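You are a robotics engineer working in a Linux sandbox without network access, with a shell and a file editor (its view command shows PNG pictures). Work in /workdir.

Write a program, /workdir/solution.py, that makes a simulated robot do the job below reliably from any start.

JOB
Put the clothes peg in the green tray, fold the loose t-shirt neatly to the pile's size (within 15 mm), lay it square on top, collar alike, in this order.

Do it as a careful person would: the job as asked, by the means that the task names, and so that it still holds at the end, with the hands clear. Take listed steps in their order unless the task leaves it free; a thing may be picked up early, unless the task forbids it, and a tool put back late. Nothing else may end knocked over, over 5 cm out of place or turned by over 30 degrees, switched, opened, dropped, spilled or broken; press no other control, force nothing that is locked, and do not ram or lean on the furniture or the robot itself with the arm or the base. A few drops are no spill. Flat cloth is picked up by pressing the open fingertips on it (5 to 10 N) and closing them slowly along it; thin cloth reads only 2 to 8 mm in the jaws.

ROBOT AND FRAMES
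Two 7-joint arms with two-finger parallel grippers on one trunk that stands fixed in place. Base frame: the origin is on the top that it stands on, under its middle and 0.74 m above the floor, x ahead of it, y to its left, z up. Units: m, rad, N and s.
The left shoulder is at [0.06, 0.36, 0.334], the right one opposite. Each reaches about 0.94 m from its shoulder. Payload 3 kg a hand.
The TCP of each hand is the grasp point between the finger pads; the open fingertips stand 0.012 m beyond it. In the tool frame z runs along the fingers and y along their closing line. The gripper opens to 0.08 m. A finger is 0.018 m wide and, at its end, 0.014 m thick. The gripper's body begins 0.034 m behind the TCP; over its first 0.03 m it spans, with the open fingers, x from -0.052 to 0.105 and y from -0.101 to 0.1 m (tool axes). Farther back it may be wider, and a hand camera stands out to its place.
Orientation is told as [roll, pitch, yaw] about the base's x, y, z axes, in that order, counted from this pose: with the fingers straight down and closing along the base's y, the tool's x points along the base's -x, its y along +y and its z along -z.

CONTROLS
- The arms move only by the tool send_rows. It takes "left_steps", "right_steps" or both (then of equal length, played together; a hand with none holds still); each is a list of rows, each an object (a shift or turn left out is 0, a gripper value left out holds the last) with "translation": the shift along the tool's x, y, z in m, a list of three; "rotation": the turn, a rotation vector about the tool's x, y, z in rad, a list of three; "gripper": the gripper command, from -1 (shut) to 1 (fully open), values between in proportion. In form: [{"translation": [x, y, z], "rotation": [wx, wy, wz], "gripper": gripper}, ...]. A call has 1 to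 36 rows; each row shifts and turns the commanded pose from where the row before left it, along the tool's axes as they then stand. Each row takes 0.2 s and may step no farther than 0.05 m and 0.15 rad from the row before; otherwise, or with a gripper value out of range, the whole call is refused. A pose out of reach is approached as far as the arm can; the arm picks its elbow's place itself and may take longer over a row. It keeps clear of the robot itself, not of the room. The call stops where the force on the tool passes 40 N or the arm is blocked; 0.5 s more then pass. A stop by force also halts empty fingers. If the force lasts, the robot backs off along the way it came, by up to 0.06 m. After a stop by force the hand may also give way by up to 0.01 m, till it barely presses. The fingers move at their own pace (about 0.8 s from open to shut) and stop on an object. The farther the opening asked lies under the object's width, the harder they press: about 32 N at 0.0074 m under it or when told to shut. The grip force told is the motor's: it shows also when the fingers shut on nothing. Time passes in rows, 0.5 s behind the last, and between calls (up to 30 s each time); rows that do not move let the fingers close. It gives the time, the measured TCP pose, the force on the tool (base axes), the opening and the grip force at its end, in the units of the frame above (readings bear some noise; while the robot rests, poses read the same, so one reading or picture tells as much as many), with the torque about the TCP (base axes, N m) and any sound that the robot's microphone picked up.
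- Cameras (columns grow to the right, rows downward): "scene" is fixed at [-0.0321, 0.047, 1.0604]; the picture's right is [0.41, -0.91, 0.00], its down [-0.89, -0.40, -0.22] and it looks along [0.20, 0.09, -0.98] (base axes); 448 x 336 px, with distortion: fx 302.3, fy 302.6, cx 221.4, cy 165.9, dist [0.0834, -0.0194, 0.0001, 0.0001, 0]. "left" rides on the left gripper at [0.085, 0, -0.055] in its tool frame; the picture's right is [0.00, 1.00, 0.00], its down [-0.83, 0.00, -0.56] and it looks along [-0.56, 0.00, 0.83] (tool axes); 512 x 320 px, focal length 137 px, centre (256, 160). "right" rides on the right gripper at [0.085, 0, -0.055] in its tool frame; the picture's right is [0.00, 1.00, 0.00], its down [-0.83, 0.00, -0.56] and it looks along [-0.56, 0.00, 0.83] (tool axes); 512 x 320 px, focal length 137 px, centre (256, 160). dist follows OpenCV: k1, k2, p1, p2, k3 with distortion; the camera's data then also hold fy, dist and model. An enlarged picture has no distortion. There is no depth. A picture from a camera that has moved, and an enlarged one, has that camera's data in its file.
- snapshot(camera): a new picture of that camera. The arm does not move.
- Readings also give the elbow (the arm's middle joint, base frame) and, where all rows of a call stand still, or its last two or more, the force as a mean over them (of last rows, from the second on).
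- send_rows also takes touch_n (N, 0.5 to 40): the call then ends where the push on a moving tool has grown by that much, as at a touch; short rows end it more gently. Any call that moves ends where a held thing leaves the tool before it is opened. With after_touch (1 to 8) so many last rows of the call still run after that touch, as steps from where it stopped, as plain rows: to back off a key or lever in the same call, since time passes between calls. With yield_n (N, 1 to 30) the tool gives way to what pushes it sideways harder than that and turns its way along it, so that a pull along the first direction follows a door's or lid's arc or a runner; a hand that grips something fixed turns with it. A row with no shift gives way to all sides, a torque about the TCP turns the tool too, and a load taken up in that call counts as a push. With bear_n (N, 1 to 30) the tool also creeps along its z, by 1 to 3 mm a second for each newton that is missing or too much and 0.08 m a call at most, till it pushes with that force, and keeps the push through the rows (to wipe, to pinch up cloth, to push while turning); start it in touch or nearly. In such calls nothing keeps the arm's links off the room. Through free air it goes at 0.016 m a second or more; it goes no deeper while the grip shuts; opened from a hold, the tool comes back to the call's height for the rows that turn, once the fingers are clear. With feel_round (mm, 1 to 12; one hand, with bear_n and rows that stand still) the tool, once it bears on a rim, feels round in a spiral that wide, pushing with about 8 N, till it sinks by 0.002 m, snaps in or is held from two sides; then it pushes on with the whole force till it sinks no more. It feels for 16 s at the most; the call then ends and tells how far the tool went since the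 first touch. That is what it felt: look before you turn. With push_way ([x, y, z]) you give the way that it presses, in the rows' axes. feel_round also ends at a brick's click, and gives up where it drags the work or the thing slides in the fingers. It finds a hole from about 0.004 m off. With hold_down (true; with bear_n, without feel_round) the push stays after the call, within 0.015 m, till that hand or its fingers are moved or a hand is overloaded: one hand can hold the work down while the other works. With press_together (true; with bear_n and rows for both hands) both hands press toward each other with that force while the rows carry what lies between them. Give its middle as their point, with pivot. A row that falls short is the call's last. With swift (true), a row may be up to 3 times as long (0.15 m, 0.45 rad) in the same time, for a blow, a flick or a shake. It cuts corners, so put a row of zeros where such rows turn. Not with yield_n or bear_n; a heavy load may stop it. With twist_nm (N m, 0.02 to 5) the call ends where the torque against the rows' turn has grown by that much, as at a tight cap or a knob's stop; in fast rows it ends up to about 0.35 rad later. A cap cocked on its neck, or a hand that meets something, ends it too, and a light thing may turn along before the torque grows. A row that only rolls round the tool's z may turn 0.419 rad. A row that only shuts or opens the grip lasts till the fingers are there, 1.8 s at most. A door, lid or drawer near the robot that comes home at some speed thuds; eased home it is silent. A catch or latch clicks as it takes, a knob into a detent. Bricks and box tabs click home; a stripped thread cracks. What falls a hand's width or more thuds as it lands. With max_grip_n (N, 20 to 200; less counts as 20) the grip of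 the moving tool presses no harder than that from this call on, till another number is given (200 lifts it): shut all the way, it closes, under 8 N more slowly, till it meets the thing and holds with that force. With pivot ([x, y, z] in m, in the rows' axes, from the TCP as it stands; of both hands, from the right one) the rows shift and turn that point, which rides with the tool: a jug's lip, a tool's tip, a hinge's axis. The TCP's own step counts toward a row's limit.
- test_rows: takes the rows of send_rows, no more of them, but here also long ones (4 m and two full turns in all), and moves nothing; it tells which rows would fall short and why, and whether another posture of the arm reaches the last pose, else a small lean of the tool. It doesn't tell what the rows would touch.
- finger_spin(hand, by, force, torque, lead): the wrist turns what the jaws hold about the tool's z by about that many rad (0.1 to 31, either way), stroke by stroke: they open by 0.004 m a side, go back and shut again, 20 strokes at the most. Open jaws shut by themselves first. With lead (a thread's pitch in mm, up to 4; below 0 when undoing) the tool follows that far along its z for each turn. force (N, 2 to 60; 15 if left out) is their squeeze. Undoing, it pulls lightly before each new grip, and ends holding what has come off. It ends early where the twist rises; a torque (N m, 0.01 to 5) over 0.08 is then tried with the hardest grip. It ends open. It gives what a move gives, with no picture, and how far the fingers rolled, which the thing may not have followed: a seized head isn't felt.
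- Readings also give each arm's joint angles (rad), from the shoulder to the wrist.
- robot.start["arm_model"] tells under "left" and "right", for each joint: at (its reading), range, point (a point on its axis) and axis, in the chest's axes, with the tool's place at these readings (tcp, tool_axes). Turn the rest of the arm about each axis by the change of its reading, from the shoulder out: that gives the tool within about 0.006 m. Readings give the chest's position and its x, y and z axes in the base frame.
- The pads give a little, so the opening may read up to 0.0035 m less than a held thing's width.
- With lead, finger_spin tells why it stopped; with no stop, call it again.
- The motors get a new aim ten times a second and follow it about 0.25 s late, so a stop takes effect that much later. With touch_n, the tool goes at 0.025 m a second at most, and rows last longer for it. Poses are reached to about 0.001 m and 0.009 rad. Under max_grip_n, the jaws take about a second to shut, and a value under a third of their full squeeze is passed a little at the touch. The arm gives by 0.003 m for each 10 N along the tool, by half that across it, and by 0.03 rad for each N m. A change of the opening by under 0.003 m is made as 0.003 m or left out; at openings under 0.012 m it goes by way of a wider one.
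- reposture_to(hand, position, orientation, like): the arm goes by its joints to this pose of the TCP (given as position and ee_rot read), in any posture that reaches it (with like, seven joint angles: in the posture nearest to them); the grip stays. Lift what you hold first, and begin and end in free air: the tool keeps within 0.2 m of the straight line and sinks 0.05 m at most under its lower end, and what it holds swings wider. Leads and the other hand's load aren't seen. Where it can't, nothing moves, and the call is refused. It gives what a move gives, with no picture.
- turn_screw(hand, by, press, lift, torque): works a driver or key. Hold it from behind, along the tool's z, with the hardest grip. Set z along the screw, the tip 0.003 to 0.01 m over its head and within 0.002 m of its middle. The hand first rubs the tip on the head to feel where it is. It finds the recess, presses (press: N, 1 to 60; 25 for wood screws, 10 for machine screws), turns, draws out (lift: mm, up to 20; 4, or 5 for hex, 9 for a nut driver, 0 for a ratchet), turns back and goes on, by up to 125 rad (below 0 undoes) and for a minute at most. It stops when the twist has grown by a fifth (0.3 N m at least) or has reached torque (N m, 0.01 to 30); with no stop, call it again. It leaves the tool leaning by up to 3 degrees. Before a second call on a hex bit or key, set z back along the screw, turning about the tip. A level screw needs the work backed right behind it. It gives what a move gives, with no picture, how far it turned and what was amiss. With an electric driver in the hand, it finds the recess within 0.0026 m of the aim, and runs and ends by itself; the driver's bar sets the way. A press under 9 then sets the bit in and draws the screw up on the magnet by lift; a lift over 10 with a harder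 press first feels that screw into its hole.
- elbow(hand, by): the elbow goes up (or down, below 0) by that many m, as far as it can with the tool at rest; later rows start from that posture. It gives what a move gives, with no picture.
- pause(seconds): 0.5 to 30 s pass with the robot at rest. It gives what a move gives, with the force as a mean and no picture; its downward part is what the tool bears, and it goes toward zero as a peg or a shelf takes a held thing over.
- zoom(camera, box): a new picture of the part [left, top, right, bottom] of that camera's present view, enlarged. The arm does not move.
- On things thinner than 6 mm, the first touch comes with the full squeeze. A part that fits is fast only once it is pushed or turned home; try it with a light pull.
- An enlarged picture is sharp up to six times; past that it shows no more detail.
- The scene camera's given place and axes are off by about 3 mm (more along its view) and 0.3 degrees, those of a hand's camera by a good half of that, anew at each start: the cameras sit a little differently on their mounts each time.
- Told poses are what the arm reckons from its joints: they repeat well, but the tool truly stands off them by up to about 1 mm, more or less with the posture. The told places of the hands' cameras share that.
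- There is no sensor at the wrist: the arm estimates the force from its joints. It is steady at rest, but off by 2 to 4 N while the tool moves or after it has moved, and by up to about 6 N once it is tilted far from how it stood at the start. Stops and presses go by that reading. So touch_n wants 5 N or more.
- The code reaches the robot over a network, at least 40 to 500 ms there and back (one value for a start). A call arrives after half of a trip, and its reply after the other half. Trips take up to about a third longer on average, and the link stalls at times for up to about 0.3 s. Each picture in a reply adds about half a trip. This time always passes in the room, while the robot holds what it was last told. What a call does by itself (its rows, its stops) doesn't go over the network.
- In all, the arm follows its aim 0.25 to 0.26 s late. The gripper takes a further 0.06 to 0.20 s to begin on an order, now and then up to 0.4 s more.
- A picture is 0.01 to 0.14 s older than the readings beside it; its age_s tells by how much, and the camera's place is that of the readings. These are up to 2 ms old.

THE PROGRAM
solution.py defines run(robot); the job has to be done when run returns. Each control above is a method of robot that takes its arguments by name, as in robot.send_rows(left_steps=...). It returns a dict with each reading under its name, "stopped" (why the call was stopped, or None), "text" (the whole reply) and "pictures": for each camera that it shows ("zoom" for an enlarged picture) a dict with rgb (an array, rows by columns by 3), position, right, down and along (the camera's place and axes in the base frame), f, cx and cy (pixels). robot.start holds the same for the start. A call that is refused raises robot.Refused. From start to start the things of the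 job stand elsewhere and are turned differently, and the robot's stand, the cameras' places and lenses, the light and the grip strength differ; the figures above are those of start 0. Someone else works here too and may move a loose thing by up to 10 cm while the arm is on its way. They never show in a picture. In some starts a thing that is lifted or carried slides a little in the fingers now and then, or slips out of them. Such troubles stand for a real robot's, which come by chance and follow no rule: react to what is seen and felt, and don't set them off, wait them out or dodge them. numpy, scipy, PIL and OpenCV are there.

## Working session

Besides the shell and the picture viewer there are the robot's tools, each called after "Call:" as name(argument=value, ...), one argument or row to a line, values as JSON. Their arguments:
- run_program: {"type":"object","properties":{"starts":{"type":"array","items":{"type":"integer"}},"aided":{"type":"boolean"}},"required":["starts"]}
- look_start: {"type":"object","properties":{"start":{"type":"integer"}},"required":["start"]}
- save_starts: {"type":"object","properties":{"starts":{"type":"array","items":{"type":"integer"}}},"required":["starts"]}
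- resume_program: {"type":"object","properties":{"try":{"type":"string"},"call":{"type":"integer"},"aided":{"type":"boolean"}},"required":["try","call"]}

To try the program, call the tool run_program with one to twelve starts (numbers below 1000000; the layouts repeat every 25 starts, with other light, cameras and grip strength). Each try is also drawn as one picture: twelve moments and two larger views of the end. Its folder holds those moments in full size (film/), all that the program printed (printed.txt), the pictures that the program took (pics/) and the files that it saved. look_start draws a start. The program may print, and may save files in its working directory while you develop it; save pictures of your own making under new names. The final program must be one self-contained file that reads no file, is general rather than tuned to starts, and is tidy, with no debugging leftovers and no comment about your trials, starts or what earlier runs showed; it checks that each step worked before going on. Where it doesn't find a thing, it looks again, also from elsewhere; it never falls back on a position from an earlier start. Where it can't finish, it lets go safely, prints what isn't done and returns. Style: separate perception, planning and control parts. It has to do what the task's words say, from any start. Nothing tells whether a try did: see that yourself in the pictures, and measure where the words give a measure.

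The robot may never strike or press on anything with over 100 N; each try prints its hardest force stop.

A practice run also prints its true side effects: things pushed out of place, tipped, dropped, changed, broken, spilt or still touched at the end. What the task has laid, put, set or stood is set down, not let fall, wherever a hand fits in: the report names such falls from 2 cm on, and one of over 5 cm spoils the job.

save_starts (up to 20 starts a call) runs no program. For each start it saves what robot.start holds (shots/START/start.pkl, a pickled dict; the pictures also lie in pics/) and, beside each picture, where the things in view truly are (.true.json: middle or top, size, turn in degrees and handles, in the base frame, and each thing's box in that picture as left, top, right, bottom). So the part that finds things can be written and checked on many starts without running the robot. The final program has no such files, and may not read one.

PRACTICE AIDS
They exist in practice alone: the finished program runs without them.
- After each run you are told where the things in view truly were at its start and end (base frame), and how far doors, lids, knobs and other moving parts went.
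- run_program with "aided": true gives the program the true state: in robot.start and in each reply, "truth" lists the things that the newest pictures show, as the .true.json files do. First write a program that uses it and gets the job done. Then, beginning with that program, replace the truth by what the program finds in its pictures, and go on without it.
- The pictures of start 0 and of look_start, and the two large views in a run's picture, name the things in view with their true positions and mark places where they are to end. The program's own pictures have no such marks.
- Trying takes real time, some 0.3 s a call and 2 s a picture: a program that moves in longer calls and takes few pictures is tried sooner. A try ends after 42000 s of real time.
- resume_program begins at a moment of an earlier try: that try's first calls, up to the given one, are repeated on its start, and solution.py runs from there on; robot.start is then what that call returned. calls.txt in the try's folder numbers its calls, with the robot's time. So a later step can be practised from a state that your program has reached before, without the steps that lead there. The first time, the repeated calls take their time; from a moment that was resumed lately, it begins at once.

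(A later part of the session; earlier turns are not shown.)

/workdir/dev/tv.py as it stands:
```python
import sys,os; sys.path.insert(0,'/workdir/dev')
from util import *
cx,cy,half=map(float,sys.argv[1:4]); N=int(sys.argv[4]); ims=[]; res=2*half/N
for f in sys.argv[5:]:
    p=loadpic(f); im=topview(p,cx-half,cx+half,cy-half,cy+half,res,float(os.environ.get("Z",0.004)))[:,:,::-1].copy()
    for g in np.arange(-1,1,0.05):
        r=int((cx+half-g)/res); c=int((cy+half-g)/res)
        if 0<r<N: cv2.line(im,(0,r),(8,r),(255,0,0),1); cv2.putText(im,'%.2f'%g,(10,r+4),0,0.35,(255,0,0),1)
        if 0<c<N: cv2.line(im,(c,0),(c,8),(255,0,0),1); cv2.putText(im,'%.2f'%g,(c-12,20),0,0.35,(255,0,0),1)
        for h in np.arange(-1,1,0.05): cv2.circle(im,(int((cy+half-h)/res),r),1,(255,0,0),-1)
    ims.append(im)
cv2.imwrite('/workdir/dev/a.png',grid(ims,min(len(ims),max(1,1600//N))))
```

View /workdir/dev/a.png

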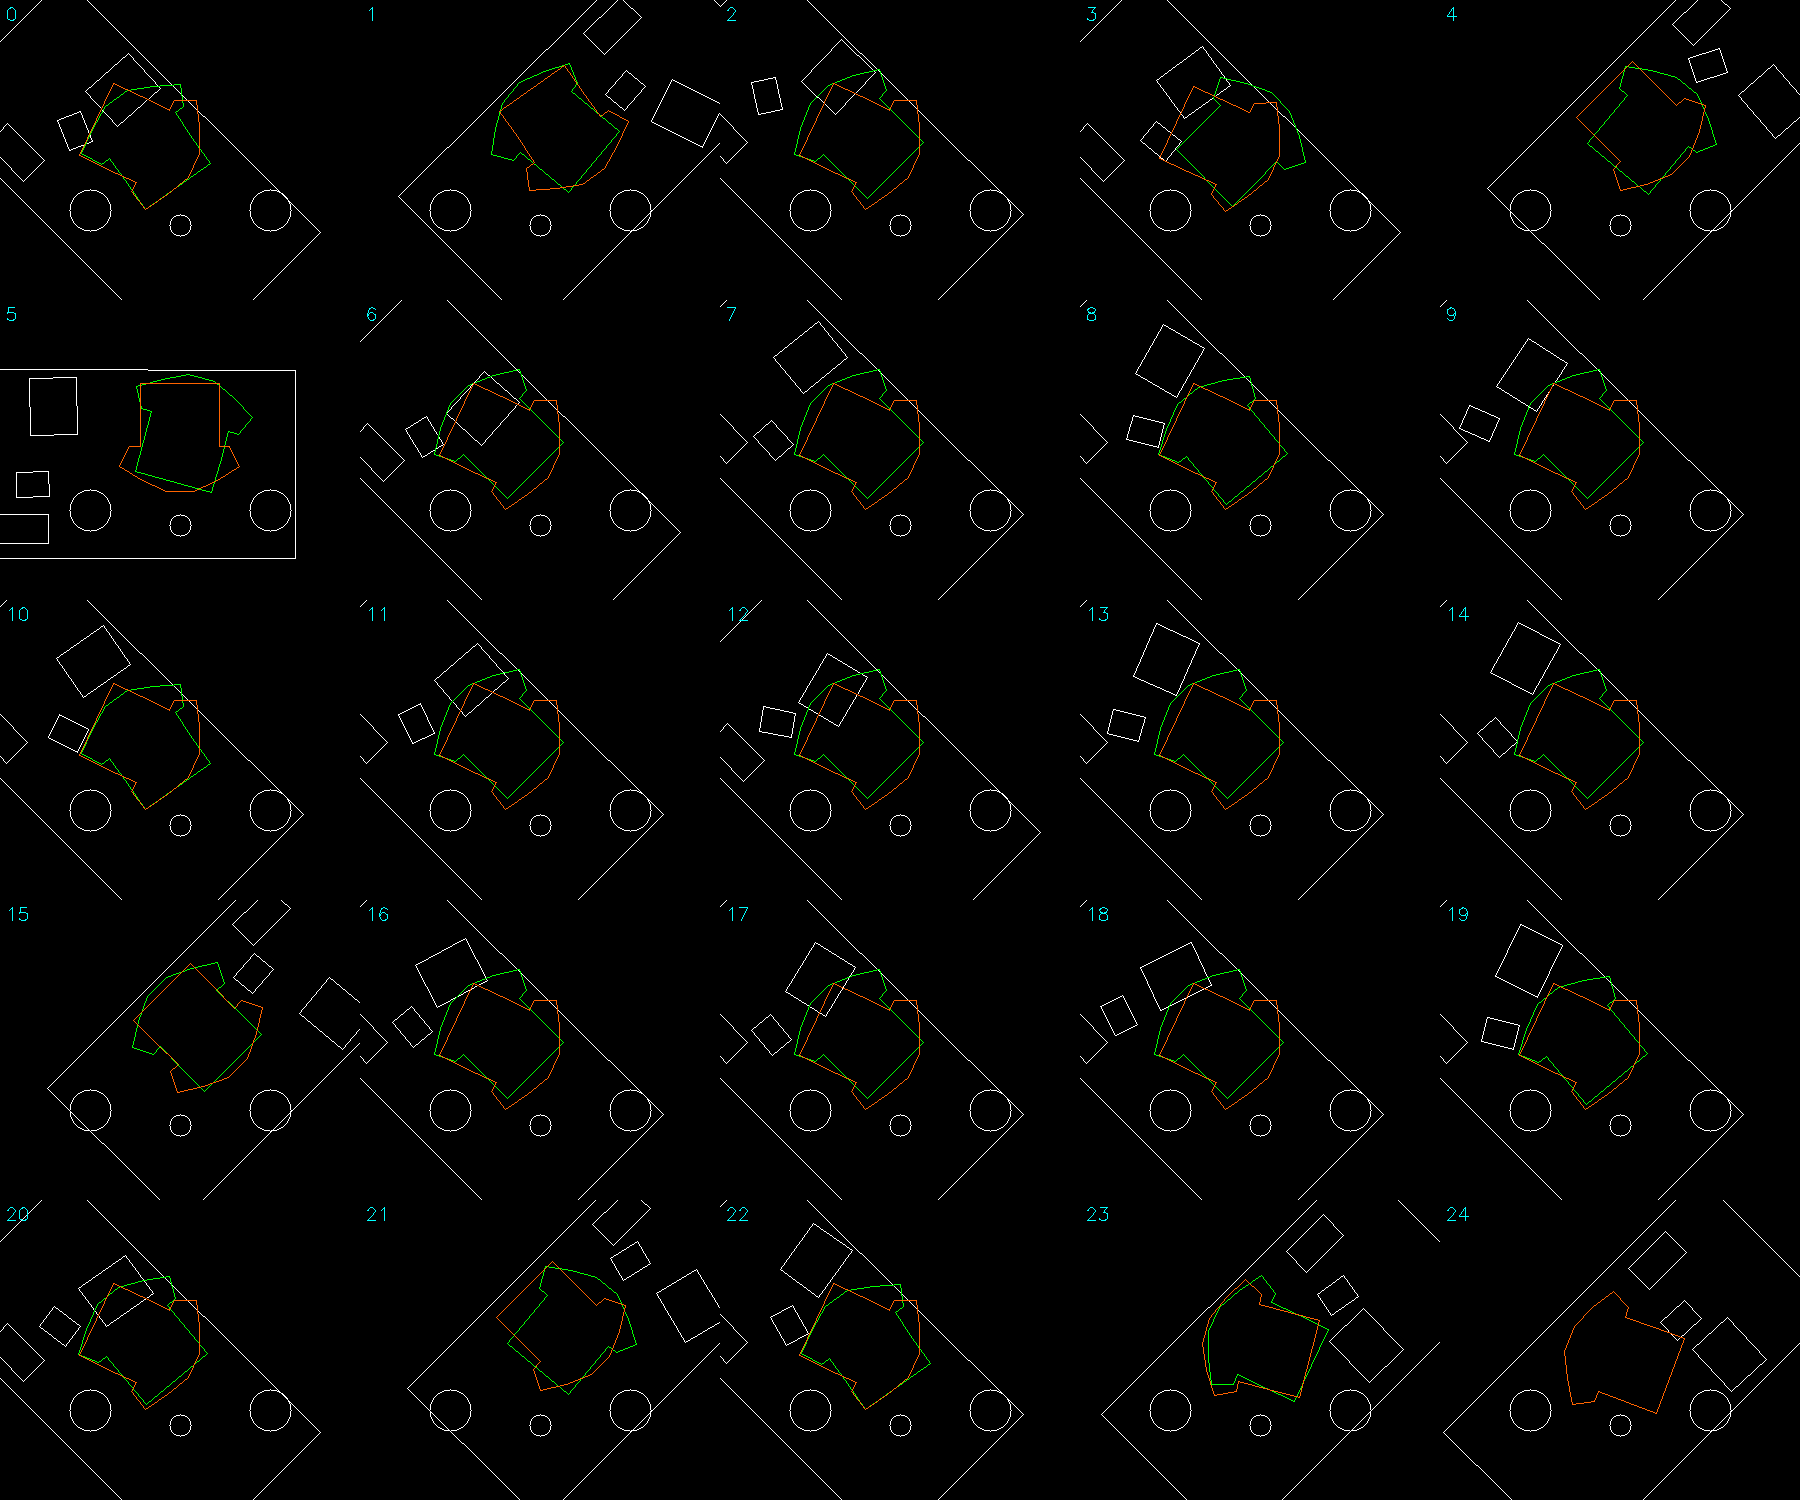

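```bash
cd /workdir && ls runs/00[6-9]*/pics runs/01*/pics | tr '\n' ' ' | fold -w 200; ls old; cat old/* 2>/dev/null | grep -n "def run" | head; sed -n '/^def run/,$p' runs/019_start55/solution.py; sed -n '/^def run/,$p' runs/018_start55/solution.py
```

```text
runs/006_start5/pics: 000_left.json 000_left.png 000_right.json 000_right.png 000_scene.json 000_scene.png 004_right.json 004_right.png 005_zoom.json 005_zoom.png 010_left.json 010_left.png 011_zoom.j
son 011_zoom.png  runs/007_start105/pics: 000_left.json 000_left.png 000_right.json 000_right.png 000_scene.json 000_scene.png 010_right.json 010_right.png 011_zoom.json 011_zoom.png 012_scene.json 01
2_scene.png 028_left.json 028_left.png 029_right.json 029_right.png 035_scene.json 035_scene.png 037_right.json 037_right.png 038_zoom.json 038_zoom.png  runs/007_start130/pics: 000_left.json 000_left
.png 000_right.json 000_right.png 000_scene.json 000_scene.png 010_right.json 010_right.png 011_zoom.json 011_zoom.png 012_scene.json 012_scene.png 022_left.json 022_left.png 023_right.json 023_right.
png 029_scene.json 029_scene.png 031_right.json 031_right.png 032_zoom.json 032_zoom.png  runs/007_start155/pics: 000_left.json 000_left.png 000_right.json 000_right.png 000_scene.json 000_scene.png 0
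11_right.json 011_right.png 012_zoom.json 012_zoom.png 013_scene.json 013_scene.png 024_left.json 024_left.png 025_right.json 025_right.png 031_scene.json 031_scene.png 033_right.json 033_right.png 03
4_zoom.json 034_zoom.png  runs/007_start180/pics: 000_left.json 000_left.png 000_right.json 000_right.png 000_scene.json 000_scene.png 011_right.json 011_right.png 012_zoom.json 012_zoom.png 013_scene
.json 013_scene.png 026_left.json 026_left.png 027_right.json 027_right.png 033_scene.json 033_scene.png 035_right.json 035_right.png 036_zoom.json 036_zoom.png  runs/007_start30/pics: 000_left.json 0
00_left.png 000_right.json 000_right.png 000_scene.json 000_scene.png 010_right.json 010_right.png 011_zoom.json 011_zoom.png 012_scene.json 012_scene.png 026_left.json 026_left.png 027_right.json 027
_right.png 032_scene.json 032_scene.png 034_right.json 034_right.png 035_zoom.json 035_zoom.png  runs/007_start5/pics: 000_left.json 000_left.png 000_right.json 000_right.png 000_scene.json 000_scene.
png 010_right.json 010_right.png 011_zoom.json 011_zoom.png 012_scene.json 012_scene.png 028_left.json 028_left.png 029_right.json 029_right.png 035_scene.json 035_scene.png 037_right.json 037_right.p
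ng 038_zoom.json 038_zoom.png  runs/007_start55/pics: 000_left.json 000_left.png 000_right.json 000_right.png 000_scene.json 000_scene.png 012_right.json 012_right.png 013_zoom.json 013_zoom.png 014_s
cene.json 014_scene.png 026_left.json 026_left.png 027_right.json 027_right.png 033_scene.json 033_scene.png 035_right.json 035_right.png 036_zoom.json 036_zoom.png  runs/007_start80/pics: 000_left.js
on 000_left.png 000_right.json 000_right.png 000_scene.json 000_scene.png 011_right.json 011_right.png 012_zoom.json 012_zoom.png 013_scene.json 013_scene.png 024_left.json 024_left.png 025_right.json
 025_right.png 031_scene.json 031_scene.png 033_right.json 033_right.png 034_zoom.json 034_zoom.png  runs/008_start105/pics: 000_left.json 000_left.png 000_right.json 000_right.png 000_scene.json 000_
scene.png 009_zoom.json 009_zoom.png 010_scene.json 010_scene.png 024_right.json 024_right.png 025_zoom.json 025_zoom.png 026_scene.json 026_scene.png 027_zoom.json 027_zoom.png 028_zoom.json 028_zoom
.png 029_zoom.json 029_zoom.png 030_zoom.json 030_zoom.png  runs/008_start130/pics: 000_left.json 000_left.png 000_right.json 000_right.png 000_scene.json 000_scene.png 010_zoom.json 010_zoom.png 011_
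scene.json 011_scene.png 031_right.json 031_right.png 032_zoom.json 032_zoom.png 033_scene.json 033_scene.png 034_zoom.json 034_zoom.png 035_zoom.json 035_zoom.png 036_zoom.json 036_zoom.png 037_zoom.
json 037_zoom.png  runs/008_start155/pics: 000_left.json 000_left.png 000_right.json 000_right.png 000_scene.json 000_scene.png 010_zoom.json 010_zoom.png 011_scene.json 011_scene.png 025_right.json 0
25_right.png 026_zoom.json 026_zoom.png 027_scene.json 027_scene.png 028_zoom.json 028_zoom.png 029_zoom.json 029_zoom.png 030_zoom.json 030_zoom.png 031_zoom.json 031_zoom.png  runs/008_start180/pics
: 000_left.json 000_left.png 000_right.json 000_right.png 000_scene.json 000_scene.png 010_zoom.json 010_zoom.png 011_scene.json 011_scene.png  runs/008_start30/pics: 000_left.json 000_left.png 000_ri
ght.json 000_right.png 000_scene.json 000_scene.png 008_zoom.json 008_zoom.png 009_scene.json 009_scene.png 028_right.json 028_right.png 029_zoom.json 029_zoom.png 030_scene.json 030_scene.png 031_zoo
m.json 031_zoom.png 032_zoom.json 032_zoom.png 033_zoom.json 033_zoom.png 034_zoom.json 034_zoom.png  runs/008_start5/pics: 000_left.json 000_left.png 000_right.json 000_right.png 000_scene.json 000_s
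cene.png 008_zoom.json 008_zoom.png 009_scene.json 009_scene.png 021_right.json 021_right.png 022_zoom.json 022_zoom.png 023_scene.json 023_scene.png 024_zoom.json 024_zoom.png 025_zoom.json 025_zoom.
png 026_zoom.json 026_zoom.png 027_zoom.json 027_zoom.png  runs/008_start55/pics: 000_left.json 000_left.png 000_right.json 000_right.png 000_scene.json 000_scene.png 009_zoom.json 009_zoom.png 010_sc
ene.json 010_scene.png 025_right.json 025_right.png 026_zoom.json 026_zoom.png 027_scene.json 027_scene.png 028_zoom.json 028_zoom.png 029_zoom.json 029_zoom.png 030_zoom.json 030_zoom.png 031_zoom.js
on 031_zoom.png  runs/008_start80/pics: 000_left.json 000_left.png 000_right.json 000_right.png 000_scene.json 000_scene.png 009_zoom.json 009_zoom.png 010_scene.json 010_scene.png  runs/009_start55/p
ics: 026_scene.json 026_scene.png  runs/010_start55/pics: 026_scene.json 026_scene.png 038_zoom.json 038_zoom.png 039_scene.json 039_scene.png  runs/011_start55/pics: 026_scene.json 026_scene.png 036_
zoom.json 036_zoom.png 038_scene.json 038_scene.png  runs/012_start55/pics: 026_scene.json 026_scene.png  runs/013_start0/pics: 000_left.json 000_left.png 000_right.json 000_right.png 000_scene.json 0
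00_scene.png 003_right.json 003_right.png 006_right.json 006_right.png 008_right.json 008_right.png 010_right.json 010_right.png 013_right.json 013_right.png  runs/013_start1/pics: 000_left.json 000_l
eft.png 000_right.json 000_right.png 000_scene.json 000_scene.png 003_left.json 003_left.png 006_left.json 006_left.png 008_left.json 008_left.png 011_left.json 011_left.png 013_left.json 013_left.png
  runs/013_start5/pics: 000_left.json 000_left.png 000_right.json 000_right.png 000_scene.json 000_scene.png 003_right.json 003_right.png 006_right.json 006_right.png 009_right.json 009_right.png 011_
right.json 011_right.png 013_right.json 013_right.png  runs/014_start55/pics: 026_scene.json 026_scene.png 036_scene.json 036_scene.png 037_left.json 037_left.png 046_zoom.json 046_zoom.png 047_right.
json 047_right.png  runs/015_start55/pics: 056_left.json 056_left.png 063_zoom.json 063_zoom.png 064_right.json 064_right.png 074_left.json 074_left.png 080_zoom.json 080_zoom.png 081_right.json 081_r
ight.png  runs/016_start55/pics: 048_scene.json 048_scene.png 057_scene.json 057_scene.png 058_left.json 058_left.png 061_left.json 061_left.png 067_zoom.json 067_zoom.png 068_right.json 068_right.png
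  runs/019_start55/pics: 098_zoom.json 098_zoom.png 099_right.json 099_right.png 10_geom.py
40_arm.py
mini.py
280:def runno(): return int(os.getcwd().split('/')[-1].split('_')[0])
def runno(): return int(os.getcwd().split('/')[-1].split('_')[0])
class TrueRoom:
    def __init__(s,n):
        r=truth_room(n); s.r=r; a=heading(r['along'])
        s.table=Box(r['along']*(r['s0']+r['s1'])/2+r['back']*(r['front_t']+r['back_t'])/2,a,(r['s1']-r['s0'],r['back_t']-r['front_t']))
        s.pile=Box(r['pile']['centre'][:2],math.radians(r['pile']['yaw']+90),(0.229,0.189),0.042)
        s.tray=Box(r['tray']['centre'][:2],math.radians(r['tray']['yaw']),(0.13,0.10),0.028)
        s.sign=Box(r['sign'],a,(0.21,0.117),0.134)
    def wall_gap(s,p):
        l=s.table.local(p); a=s.table.size[0]/2-0.03-np.abs(l[...,0]); b=s.table.size[1]/2-l[...,1]
        return np.minimum(b+0.095,np.hypot(np.maximum(a,0),np.maximum(b,0))+np.minimum(np.maximum(a,b),0))
    def things(s): return [s.pile,s.tray,s.sign]
def load_arms(n):
    m=pickle.load(open(f'/workdir/shots/{n%25}/start.pkl','rb'))['arm_model']
    return {h:Arm(h,m[h],np.array([0,0,0.334])) for h in HANDS}


LOG=open('log.txt','w')
def log(*a): print(*a,file=LOG,flush=True)
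def cloth(r):
    for t in (r.get('truth') or []):
        if isinstance(t,dict) and t.get('name')=='orange t-shirt': return t
class LogRobot:
    def __init__(s,r): s.r=r; s.start=r.start; s.Refused=r.Refused; s.n=0; s.t=time.time(); s.truth=r.start
    def __getattr__(s,name):
        def call(**k):
            t=time.time(); cpu=t-s.t; s.n+=1
            try: r=getattr(s.r,name)(**k)
            except s.r.Refused as e:
                log(f'#{s.n} {name} REFUSED {str(e)[:300]}'); s.t=time.time(); raise
            s.t=time.time(); n=len(k.get('left_steps') or k.get('right_steps') or [])
            if r.get('truth'): s.truth=r
            log(f'#{s.n} {name} {k.get("hand") or k.get("camera") or n} cpu {cpu:.1f} real {s.t-t:.1f}s t={r.get("time_s")} stop={r.get("stopped")}')
            if 'left_position' in r:
                for h in HANDS:
                    if h==k.get('hand') or h+'_steps' in k or name=='pause': log(f'    {h} p={r.get(h+"_position")} rot={r.get(h+"_ee_rot")} F={r.get(h+"_force")} w={r.get(h+"_gripper_width")} g={r.get(h+"_grasp_force")} J={r[h+"_joint angles"]}')
            extra=[l for l in r['text'].split('\n') if not l.startswith(('left_','right_','time_s','chest','left joints','right joints','taken','stops so far')) and 'times; it has' not in l]
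            if extra: log('    TEXT',' | '.join(extra)[:400])
            c=cloth(r)
            if c and name=='send_rows': log('    cloth',c['own_corners'],'neck',c['neck'],'open',c['lies_open'],'top',c['top_z'])
            return r
        return call


def setup(robot):
    robot=LogRobot(robot); n=startno()
    return robot,Hands(robot,ArmPlanner(load_arms(n),TrueRoom(n)))
def rise(H,hs=HANDS,z=0.2,**k):
    hs=[h for h in hs if H.pose(h)[2]<z-0.03]
    if hs: H.play({h:[raised(H.pose(h),z)] for h in hs},**k)
def look(H,c):
    rise(H); P=H.planner; c=np.array(c)
    H.go_to({'left':P.park('left',c),'right':P.arms['right'].posture(pose(c+0.03*direction(0.6),0.46,0.6,pitch=0.25))})
    H.call('zoom',camera='right',box=[112,10,400,190])
    return cloth(H.call('snapshot',camera='right'))
def full(paths,slack):
    out={}
    for h,p in paths.items():
        a,b=raised(p[0],p[0][2]+0.115),raised(p[-1],p[-1][2]+0.1)
        if len(paths)==2:
            for w,i in ((a,0),(b,-1)):
                d=p[i][:2]-paths[OTHER[h]][i][:2]; w[:2]+=unit(d)*max(0,0.26-np.linalg.norm(d))/2
        out[h]=[a,*p,b]
    return out,[LOW,*slack,LOW]
def op(H,paths,slack,step=0.035,opening=PINCH_OPENING,release=0.035,hold=False,cuts=(),bear=None):
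    paths,slack=full(paths,slack); P=H.planner; hs=list(paths)
    idle={h:P.park(h,paths[hs[0]][1][:2]) for h in HANDS if h not in paths}
    route,spare=P.route(idle,paths,slack); log('route spare',round(spare,3))
    rise(H); H.go_to({**idle,**{h:P.arms[h].posture(route[h][0]) for h in hs}})
    for h in hs: route[h][:,5]+=2*math.pi*round((H.pose(h)[5]-route[h][0,5])/2/math.pi)
    if not (H.play({h:[raised(route[h][1],route[h][1,2]+0.04)] for h in hs},opening=opening) and H.play({h:[route[h][1]] for h in hs},step=0.015)): raise Trouble('approach')
    if bear: H.call('send_rows',**{h+'_steps':[{'gripper':2*w/0.08-1} for w in np.linspace(opening,0,6)[[0,0,1,2,3,4,5,5]]] for h in hs},bear_n=bear)
    else: log('held',H.pinch(hs))
    b=[2,*[c+1 for c in cuts],len(slack)-1]
    for i,j in zip(b,b[1:]):
        ok=H.move({h:route[h][i:j] for h in hs},slack[i:j],step=step); log('ok',ok)
        if not ok: raise Trouble('short')
        if j<len(slack)-1: H.call('snapshot',camera='scene')
    if not hold: H.set_opening(hs,release); H.play({h:[raised(H.pose(h),H.pose(h)[2]+0.04),route[h][-1]] for h in hs})
def op2(H,a,b,slack,**k):
    o=[{'left':a,'right':b},{'left':b,'right':a}]; s=[H.planner.route({},*full(p,slack))[1] for p in o]; log('assign',s)
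    op(H,o[int(np.argmax(s))],slack,**k)
def fold_path(g,p0,n,yaw,k=0.0,zend=0.028,hs=0.85,zp=0.015):
    d=(np.array(g)-p0)@n; foot=g-d*n; e=d-k
    return [pose(g,zp,yaw),pose(foot+0.7*d*n,0.015+0.6*d*hs+0.005,yaw),pose(foot,0.022+d*hs,yaw),pose(foot-0.7*e*n,0.022+0.55*d*hs,yaw),pose(foot-e*n,zend,yaw)]
FOLD=[PINCHING,LOW,LOW,LOW,SETTING_DOWN]
def run(robot):
    robot,H=setup(robot); A=np.array
    look(H,(0.33,0.02))
    H.go_to({'right':H.planner.park('right',A([0.4,0.1]))})
def runno(): return int(os.getcwd().split('/')[-1].split('_')[0])
class TrueRoom:
    def __init__(s,n):
        r=truth_room(n); s.r=r; a=heading(r['along'])
        s.table=Box(r['along']*(r['s0']+r['s1'])/2+r['back']*(r['front_t']+r['back_t'])/2,a,(r['s1']-r['s0'],r['back_t']-r['front_t']))
        s.pile=Box(r['pile']['centre'][:2],math.radians(r['pile']['yaw']+90),(0.229,0.189),0.042)
        s.tray=Box(r['tray']['centre'][:2],math.radians(r['tray']['yaw']),(0.13,0.10),0.028)
        s.sign=Box(r['sign'],a,(0.21,0.117),0.134)
    def wall_gap(s,p):
        l=s.table.local(p); a=s.table.size[0]/2-0.03-np.abs(l[...,0]); b=s.table.size[1]/2-l[...,1]
        return np.minimum(b+0.095,np.hypot(np.maximum(a,0),np.maximum(b,0))+np.minimum(np.maximum(a,b),0))
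    def things(s): return [s.pile,s.tray,s.sign]
def load_arms(n):
    m=pickle.load(open(f'/workdir/shots/{n%25}/start.pkl','rb'))['arm_model']
    return {h:Arm(h,m[h],np.array([0,0,0.334])) for h in HANDS}


LOG=open('log.txt','w')
def log(*a): print(*a,file=LOG,flush=True)
def cloth(r):
    for t in (r.get('truth') or []):
        if isinstance(t,dict) and t.get('name')=='orange t-shirt': return t
class LogRobot:
    def __init__(s,r): s.r=r; s.start=r.start; s.Refused=r.Refused; s.n=0; s.t=time.time(); s.truth=r.start
    def __getattr__(s,name):
        def call(**k):
            t=time.time(); cpu=t-s.t; s.n+=1
            try: r=getattr(s.r,name)(**k)
            except s.r.Refused as e:
                log(f'#{s.n} {name} REFUSED {str(e)[:300]}'); s.t=time.time(); raise
            s.t=time.time(); n=len(k.get('left_steps') or k.get('right_steps') or [])
            if r.get('truth'): s.truth=r
            log(f'#{s.n} {name} {k.get("hand") or k.get("camera") or n} cpu {cpu:.1f} real {s.t-t:.1f}s t={r.get("time_s")} stop={r.get("stopped")}')
            if 'left_position' in r:
                for h in HANDS:
                    if h==k.get('hand') or h+'_steps' in k or name=='pause': log(f'    {h} p={r.get(h+"_position")} rot={r.get(h+"_ee_rot")} F={r.get(h+"_force")} w={r.get(h+"_gripper_width")} g={r.get(h+"_grasp_force")} J={r[h+"_joint angles"]}')
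            extra=[l for l in r['text'].split('\n') if not l.startswith(('left_','right_','time_s','chest','left joints','right joints','taken','stops so far')) and 'times; it has' not in l]
            if extra: log('    TEXT',' | '.join(extra)[:400])
            c=cloth(r)
            if c and name=='send_rows': log('    cloth',c['own_corners'],'neck',c['neck'],'open',c['lies_open'],'top',c['top_z'])
            return r
        return call


def setup(robot):
    robot=LogRobot(robot); n=startno()
    return robot,Hands(robot,ArmPlanner(load_arms(n),TrueRoom(n)))
def rise(H,hs=HANDS,z=0.14,**k):
    hs=[h for h in hs if H.pose(h)[2]<z-0.03]
    if hs: H.play({h:[raised(H.pose(h),z)] for h in hs},**k)
def look(H,c):
    rise(H); P=H.planner; c=np.array(c)
    H.go_to({'left':P.park('left',c),'right':P.arms['right'].posture(pose(c+0.03*direction(0.6),0.46,0.6,pitch=0.25))})
    H.call('zoom',camera='right',box=[112,10,400,190])
    return cloth(H.call('snapshot',camera='right'))
def full(paths,slack):
    out={}
    for h,p in paths.items():
        a,b=raised(p[0],p[0][2]+0.115),raised(p[-1],p[-1][2]+0.1)
        if len(paths)==2:
            for w,i in ((a,0),(b,-1)):
                d=p[i][:2]-paths[OTHER[h]][i][:2]; w[:2]+=unit(d)*max(0,0.26-np.linalg.norm(d))/2
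        out[h]=[a,*p,b]
    return out,[LOW,*slack,LOW]
def op(H,paths,slack,step=0.035,opening=PINCH_OPENING,release=0.035,hold=False,cuts=(),bear=None):
    paths,slack=full(paths,slack); P=H.planner; hs=list(paths)
    idle={h:P.park(h,paths[hs[0]][1][:2]) for h in HANDS if h not in paths}
    route,spare=P.route(idle,paths,slack); log('route spare',round(spare,3))
    rise(H); H.go_to({**idle,**{h:P.arms[h].posture(route[h][0]) for h in hs}})
    for h in hs: route[h][:,5]+=2*math.pi*round((H.pose(h)[5]-route[h][0,5])/2/math.pi)
    if not (H.play({h:[raised(route[h][1],route[h][1,2]+0.04)] for h in hs},opening=opening) and H.play({h:[route[h][1]] for h in hs},step=0.015)): raise Trouble('approach')
    if bear: H.call('send_rows',**{h+'_steps':[{'gripper':2*w/0.08-1} for w in np.linspace(opening,0,6)[[0,0,1,2,3,4,5,5]]] for h in hs},bear_n=bear)
    else: log('held',H.pinch(hs))
    b=[2,*[c+1 for c in cuts],len(slack)-1]
    for i,j in zip(b,b[1:]):
        ok=H.move({h:route[h][i:j] for h in hs},slack[i:j],step=step); log('ok',ok)
        if not ok: raise Trouble('short')
        if j<len(slack)-1: H.call('snapshot',camera='scene')
    if not hold: H.set_opening(hs,release); H.play({h:[raised(H.pose(h),H.pose(h)[2]+0.04),route[h][-1]] for h in hs})
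def op2(H,a,b,slack,**k):
    o=[{'left':a,'right':b},{'left':b,'right':a}]; s=[H.planner.route({},*full(p,slack))[1] for p in o]; log('assign',s)
    op(H,o[int(np.argmax(s))],slack,**k)
def fold_path(g,p0,n,yaw,k=0.0,zend=0.028,hs=0.85,zp=0.015):
    d=(np.array(g)-p0)@n; foot=g-d*n; e=d-k
    return [pose(g,zp,yaw),pose(foot+0.7*d*n,0.015+0.6*d*hs+0.005,yaw),pose(foot,0.022+d*hs,yaw),pose(foot-0.7*e*n,0.022+0.55*d*hs,yaw),pose(foot-e*n,zend,yaw)]
FOLD=[PINCHING,LOW,LOW,LOW,SETTING_DOWN]
def run(robot):
    robot,H=setup(robot); A=np.array
    n=A([1,0.]); p0=A([0.412,0])
    op(H,{'left':fold_path(A([0.603,0.088]),p0,n,1.57,zend=0.05,hs=0.8),'right':fold_path(A([0.603,-0.037]),p0,n,1.57,zend=0.05,hs=0.8)},FOLD,opening=0.025,release=0.025,step=0.035)
    look(H,(0.33,0.02))
```

```bash
cd /workdir && for r in 008_start55 010_start55 011_start55 014_start55 015_start55 016_start55 020_start55 021_start55; do echo "== $r"; tac runs/$r/solution.py | sed '/^def run(/q' | tac; done; python dev/tv.py 0.38 0.05 0.36 400 runs/008_start{5,30,55,105,130,155}/pics/0{2[2-6],29,32}_zoom.png 2>/dev/null; ls runs/008_start*/pics/*right.png >/dev/null; python dev/tv.py 0.38 0.05 0.36 400 $(for d in runs/008_start{5,30,55,105,130,155}; do ls $d/pics/*zoom.png | sed -n 2p; done) runs/01[01456]_start55/pics/*zoom.png
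```

```text
== 008_start55
def run(robot):
    b=Bot(robot); s=startno(); v=s//25; t=cloth(robot.start); P=Pose
    q=from0(t,(0.232,0.045)); d=from0(t,(0.22,0.032))-q
    yaw=near_yaw(heading(d)+(np.pi/2 if v%2 else 0),azimuth('left',q)-0.3)
    b.upright('right',P([0.52,-0.3,0.35],0.5))
    b.go({'left':[P([*q,0.15],yaw),P([*q,0.02],yaw)]},grip=0.035)
    if v<4: b.pinch(['left'],0.035)
    else:
        b.go({'left':[P([*q,0.0150],yaw)]}); b.pinch_pos(['left'],0.035)
    X=0.42
    b.go({'left':[P([*q,0.35],yaw),P([X,0.0,0.58],yaw),P([X,-0.02,0.52],yaw),P([X,0.30,0.22],yaw)]},step=0.04)
    b.go({'right':[P([X,0.02,0.30],1.57)]},grip=0.035)
    b.call('zoom',camera='right',box=[128,0,384,160]); r=b.call('snapshot',camera='scene')
    oc=np.array(cloth(r)['own_corners']); g=oc[2,:2]+[0,0.004]
    yr=1.57 if v%2 else 0
    b.go({'right':[P([*g,0.10],yr),P([*g,0.021],yr)]})
    if v<4: b.pinch(['right'],0.035)
    else:
        b.go({'right':[P([*g,0.0150],yr)]}); b.pinch_pos(['right'],0.035)
    yl=near_yaw(1.57 if v%2 else 0,yaw)
    away=(v//2)%2==0
    x0=0.26 if away else 0.50
    b.go({'right':[P([*g,0.25],yr),P([x0,-0.2,0.44],yr)],'left':[P([X,0.26,0.3],yl),P([x0,0.24,0.44],yl)]})
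    f0=None
    for i in range(7):
        r=b.go({'right':[P([x0,-0.2-0.0075*(i+1),0.44],yr)]*2,'left':[P([x0,0.24+0.0075*(i+1),0.44],yl)]*2})
        f=(r['right_force'][1]-r['left_force'][1])/2; log('SEP',r['left_position'][1]-r['right_position'][1],f)
        f0=f if f0 is None else f0
        if f>f0+1.5: break
    y1,y2=r['left_position'][1]-0.005,r['right_position'][1]+0.005
    pts=[(0.16,0.42),(0.16,0.33),(0.50,0.07),(0.55,0.025)] if away else [(0.60,0.42),(0.60,0.33),(0.26,0.07),(0.21,0.025)]
    b.go({'right':[P([x,y2,z],yr) for x,z in pts],'left':[P([x,y1,z],yl) for x,z in pts]},step=0.03)
    b.grip(HANDS,0.04); x=pts[-1][0]
    b.go({'right':[P([x,y2,0.15],yr),P([0.38,0.02,0.42],0.5)],'left':[P([x,y1,0.15],yl),P([0.45,0.55,0.3],yl)]},grip={'right':0.08})
    b.call('snapshot',camera='right'); b.call('zoom',camera='right',box=[96,0,416,200]); b.call('snapshot',camera='scene')
    for box in ([128,0,256,80],[256,0,384,80],[128,80,256,160],[256,80,384,160]): b.call('zoom',camera='right',box=box)
== 010_start55
def run(robot):
    b=Bot(robot); P=Pose
    t=cloth(b.call('snapshot',camera='scene')); oc=np.array(t['own_corners'])[:,:2]
    hl,hr=(oc[0],oc[1]) if oc[0,1]>oc[1,1] else (oc[1],oc[0])
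    u=unit(hl-hr); n=left_of(u)
    gl,gr=hl-0.017*u+0.015*n,hr+0.017*u+0.015*n
    yl,yr=heading(-u),heading(u)
    b.upright('right',P([*gr,0.15],yr)); b.upright('left',P([*gl,0.15],yl))
    b.go({'left':[P([*gl,0.022],yl),P([*gl,0.015],yl)],'right':[P([*gr,0.022],yr),P([*gr,0.015],yr)]},grip=0.035)
    b.pinch_pos(HANDS,0.035)
    h=dist(gl,gr)/2-0.005
    pts=[(0.42,0.25),(0.30,0.47),(0.19,0.47),(0.19,0.41),(0.54,0.06),(0.59,0.025)]
    if runno()%2: pts=[(0.42,0.25),(0.30,0.49),(0.17,0.49),(0.17,0.46),(0.27,0.39),(0.45,0.22),(0.56,0.07),(0.60,0.025)]
    b.go({'left':[P([x,h+0.02,z],-1.57) for x,z in pts],'right':[P([x,-h+0.02,z],1.57) for x,z in pts]},step=0.035)
    b.grip(HANDS,0.04)
    look(b)
== 011_start55
def run(robot):
    b=Bot(robot); P=Pose
    t=cloth(b.call('snapshot',camera='scene')); oc=np.array(t['own_corners'])[:,:2]
    hl,hr=(oc[0],oc[1]) if oc[0,1]>oc[1,1] else (oc[1],oc[0])
    u=unit(hl-hr); n=left_of(u)
    gl,gr=hl-0.017*u+0.015*n,hr+0.017*u+0.015*n
    yl,yr=heading(-u),heading(u)
    b.upright('right',P([*gr,0.15],yr)); b.upright('left',P([*gl,0.15],yl))
    b.go({'left':[P([*gl,0.022],yl),P([*gl,0.015],yl)],'right':[P([*gr,0.022],yr),P([*gr,0.015],yr)]},grip=0.035)
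    b.pinch_pos(HANDS,0.035)
    h=dist(gl,gr)/2-0.005
    pts=[(0.42,0.25),(0.30,0.47),(0.19,0.47),(0.19,0.41),(0.54,0.06),(0.59,0.025)]
    if runno()%2: pts=[(0.42,0.25),(0.30,0.49),(0.17,0.49),(0.17,0.46),(0.27,0.39),(0.45,0.22),(0.56,0.07),(0.60,0.025)]
    b.go({'left':[P([x,h+0.02,z],-1.57) for x,z in pts],'right':[P([x,-h+0.02,z],1.57) for x,z in pts]},step=0.035)
    b.grip(HANDS,0.04)
    look(b)
== 014_start55
def run(robot):
    robot,H=setup(robot)
    t=cloth(H.call('snapshot',camera='scene')); oc=np.array(t['own_corners'])[:,:2]
    hl,hr=(oc[0],oc[1]) if oc[0,1]>oc[1,1] else (oc[1],oc[0])
    u=unit(hl-hr); n=left_of(u)
    gl,gr=hl-0.017*u+0.015*n,hr+0.017*u+0.015*n
    y=heading(u); h=dist(gl,gr)/2-0.003
    pts=[(0.42,0.25),(0.30,0.47),(0.14,0.47),(0.14,0.44),(0.50,0.10),(0.59,0.025)]
    op(H,{'left':[pose(gl,0.015,y)]+[pose((x,h+0.02),z,1.57) for x,z in pts],'right':[pose(gr,0.015,y)]+[pose((x,-h+0.02),z,1.57) for x,z in pts]},[PINCHING,ALOFT,ALOFT,ALOFT,ALOFT,LOW,SETTING_DOWN],cuts=[4])
    look(H,(0.38,0.02))
== 015_start55
def run(robot):
    robot,H=setup(robot); A=np.array
    n=A([0,1.]); p0=A([0,0.021+0.0945])
    op2(H,fold_path(A([0.58,0.169]),p0,n,0),fold_path(A([0.32,0.212]),p0,n,0),FOLD,opening=0.025,release=0.025,step=0.025)
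    look(H,(0.38,0.02))
    n=A([0,-1.]); p0=A([0,0.021-0.0945])
    op2(H,fold_path(A([0.585,-0.125]),p0,n,1.57),fold_path(A([0.325,-0.172]),p0,n,1.57),FOLD,opening=0.025,release=0.025,step=0.025)
    look(H,(0.38,0.02))
== 016_start55
def run(robot):
    robot,H=setup(robot)
    t=cloth(H.call('snapshot',camera='scene')); oc=np.array(t['own_corners'])[:,:2]
    hl,hr=(oc[0],oc[1]) if oc[0,1]>oc[1,1] else (oc[1],oc[0])
    u=unit(hl-hr); n=left_of(u)
    gl,gr=hl-0.017*u+0.013*n,hr+0.017*u+0.013*n
    y=heading(u); h=dist(gl,gr)/2-0.002
    pts=[(0.50,0.25),(0.52,0.47),(0.62,0.47),(0.61,0.43),(0.25,0.10),(0.165,0.025)]
    op(H,{'left':[pose(gl,0.015,y)]+[pose((x,h+0.02),z,1.57) for x,z in pts],'right':[pose(gr,0.015,y)]+[pose((x,-h+0.02),z,1.57) for x,z in pts]},[PINCHING,ALOFT,ALOFT,ALOFT,ALOFT,LOW,SETTING_DOWN],cuts=[4],opening=0.025,release=0.025,step=0.04)
    look(H,(0.38,0.02))
== 020_start55
def run(robot):
    robot,H=setup(robot); A=np.array
    g=A([0.397,0.027]); pc=A([0.473,0.506]); y0=-1.57; y1=y0+math.pi
    path=[pose(g,0.017,y0),pose(g+[-0.06,0],0.15,y0),pose(g+[-0.12,0],0.30,y0),pose((0.45,0.25),0.33,(y0+y1)/2),pose(pc+[-0.10,0],0.33,y1),pose(pc+[-0.11,0],0.27,y1),
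          pose(pc+[-0.02,0],0.22,y1),pose(pc+[0.065,0],0.14,y1),pose(pc+[0.105,0],0.075,y1)]
    path=[p-[0,0,0,0,0,0] for p in path]
    op(H,{'left':path},[PINCHING,LOW,LOW,LOW,LOW,LOW,LOW,LOW,RIGID],opening=0.035,release=0.03,step=0.03,cuts=[3,5,7])
    look2(H,pc,'left')
== 021_start55
def run(robot):
    robot,H=setup(robot)
    t=cloth(H.call('snapshot',camera='scene'))
    B(H,t,[(0.50,0.25),(0.52,0.47),(0.64,0.47),(0.63,0.43),(0.28,0.10),(0.195,0.022)],1)
    t=look(H,(0.38,0.02))
    B(H,t,[(0.28,0.25),(0.26,0.47),(0.14,0.47),(0.15,0.43),(0.50,0.10),(0.585,0.022)],-1)
    t=look(H,(0.38,0.02))
```

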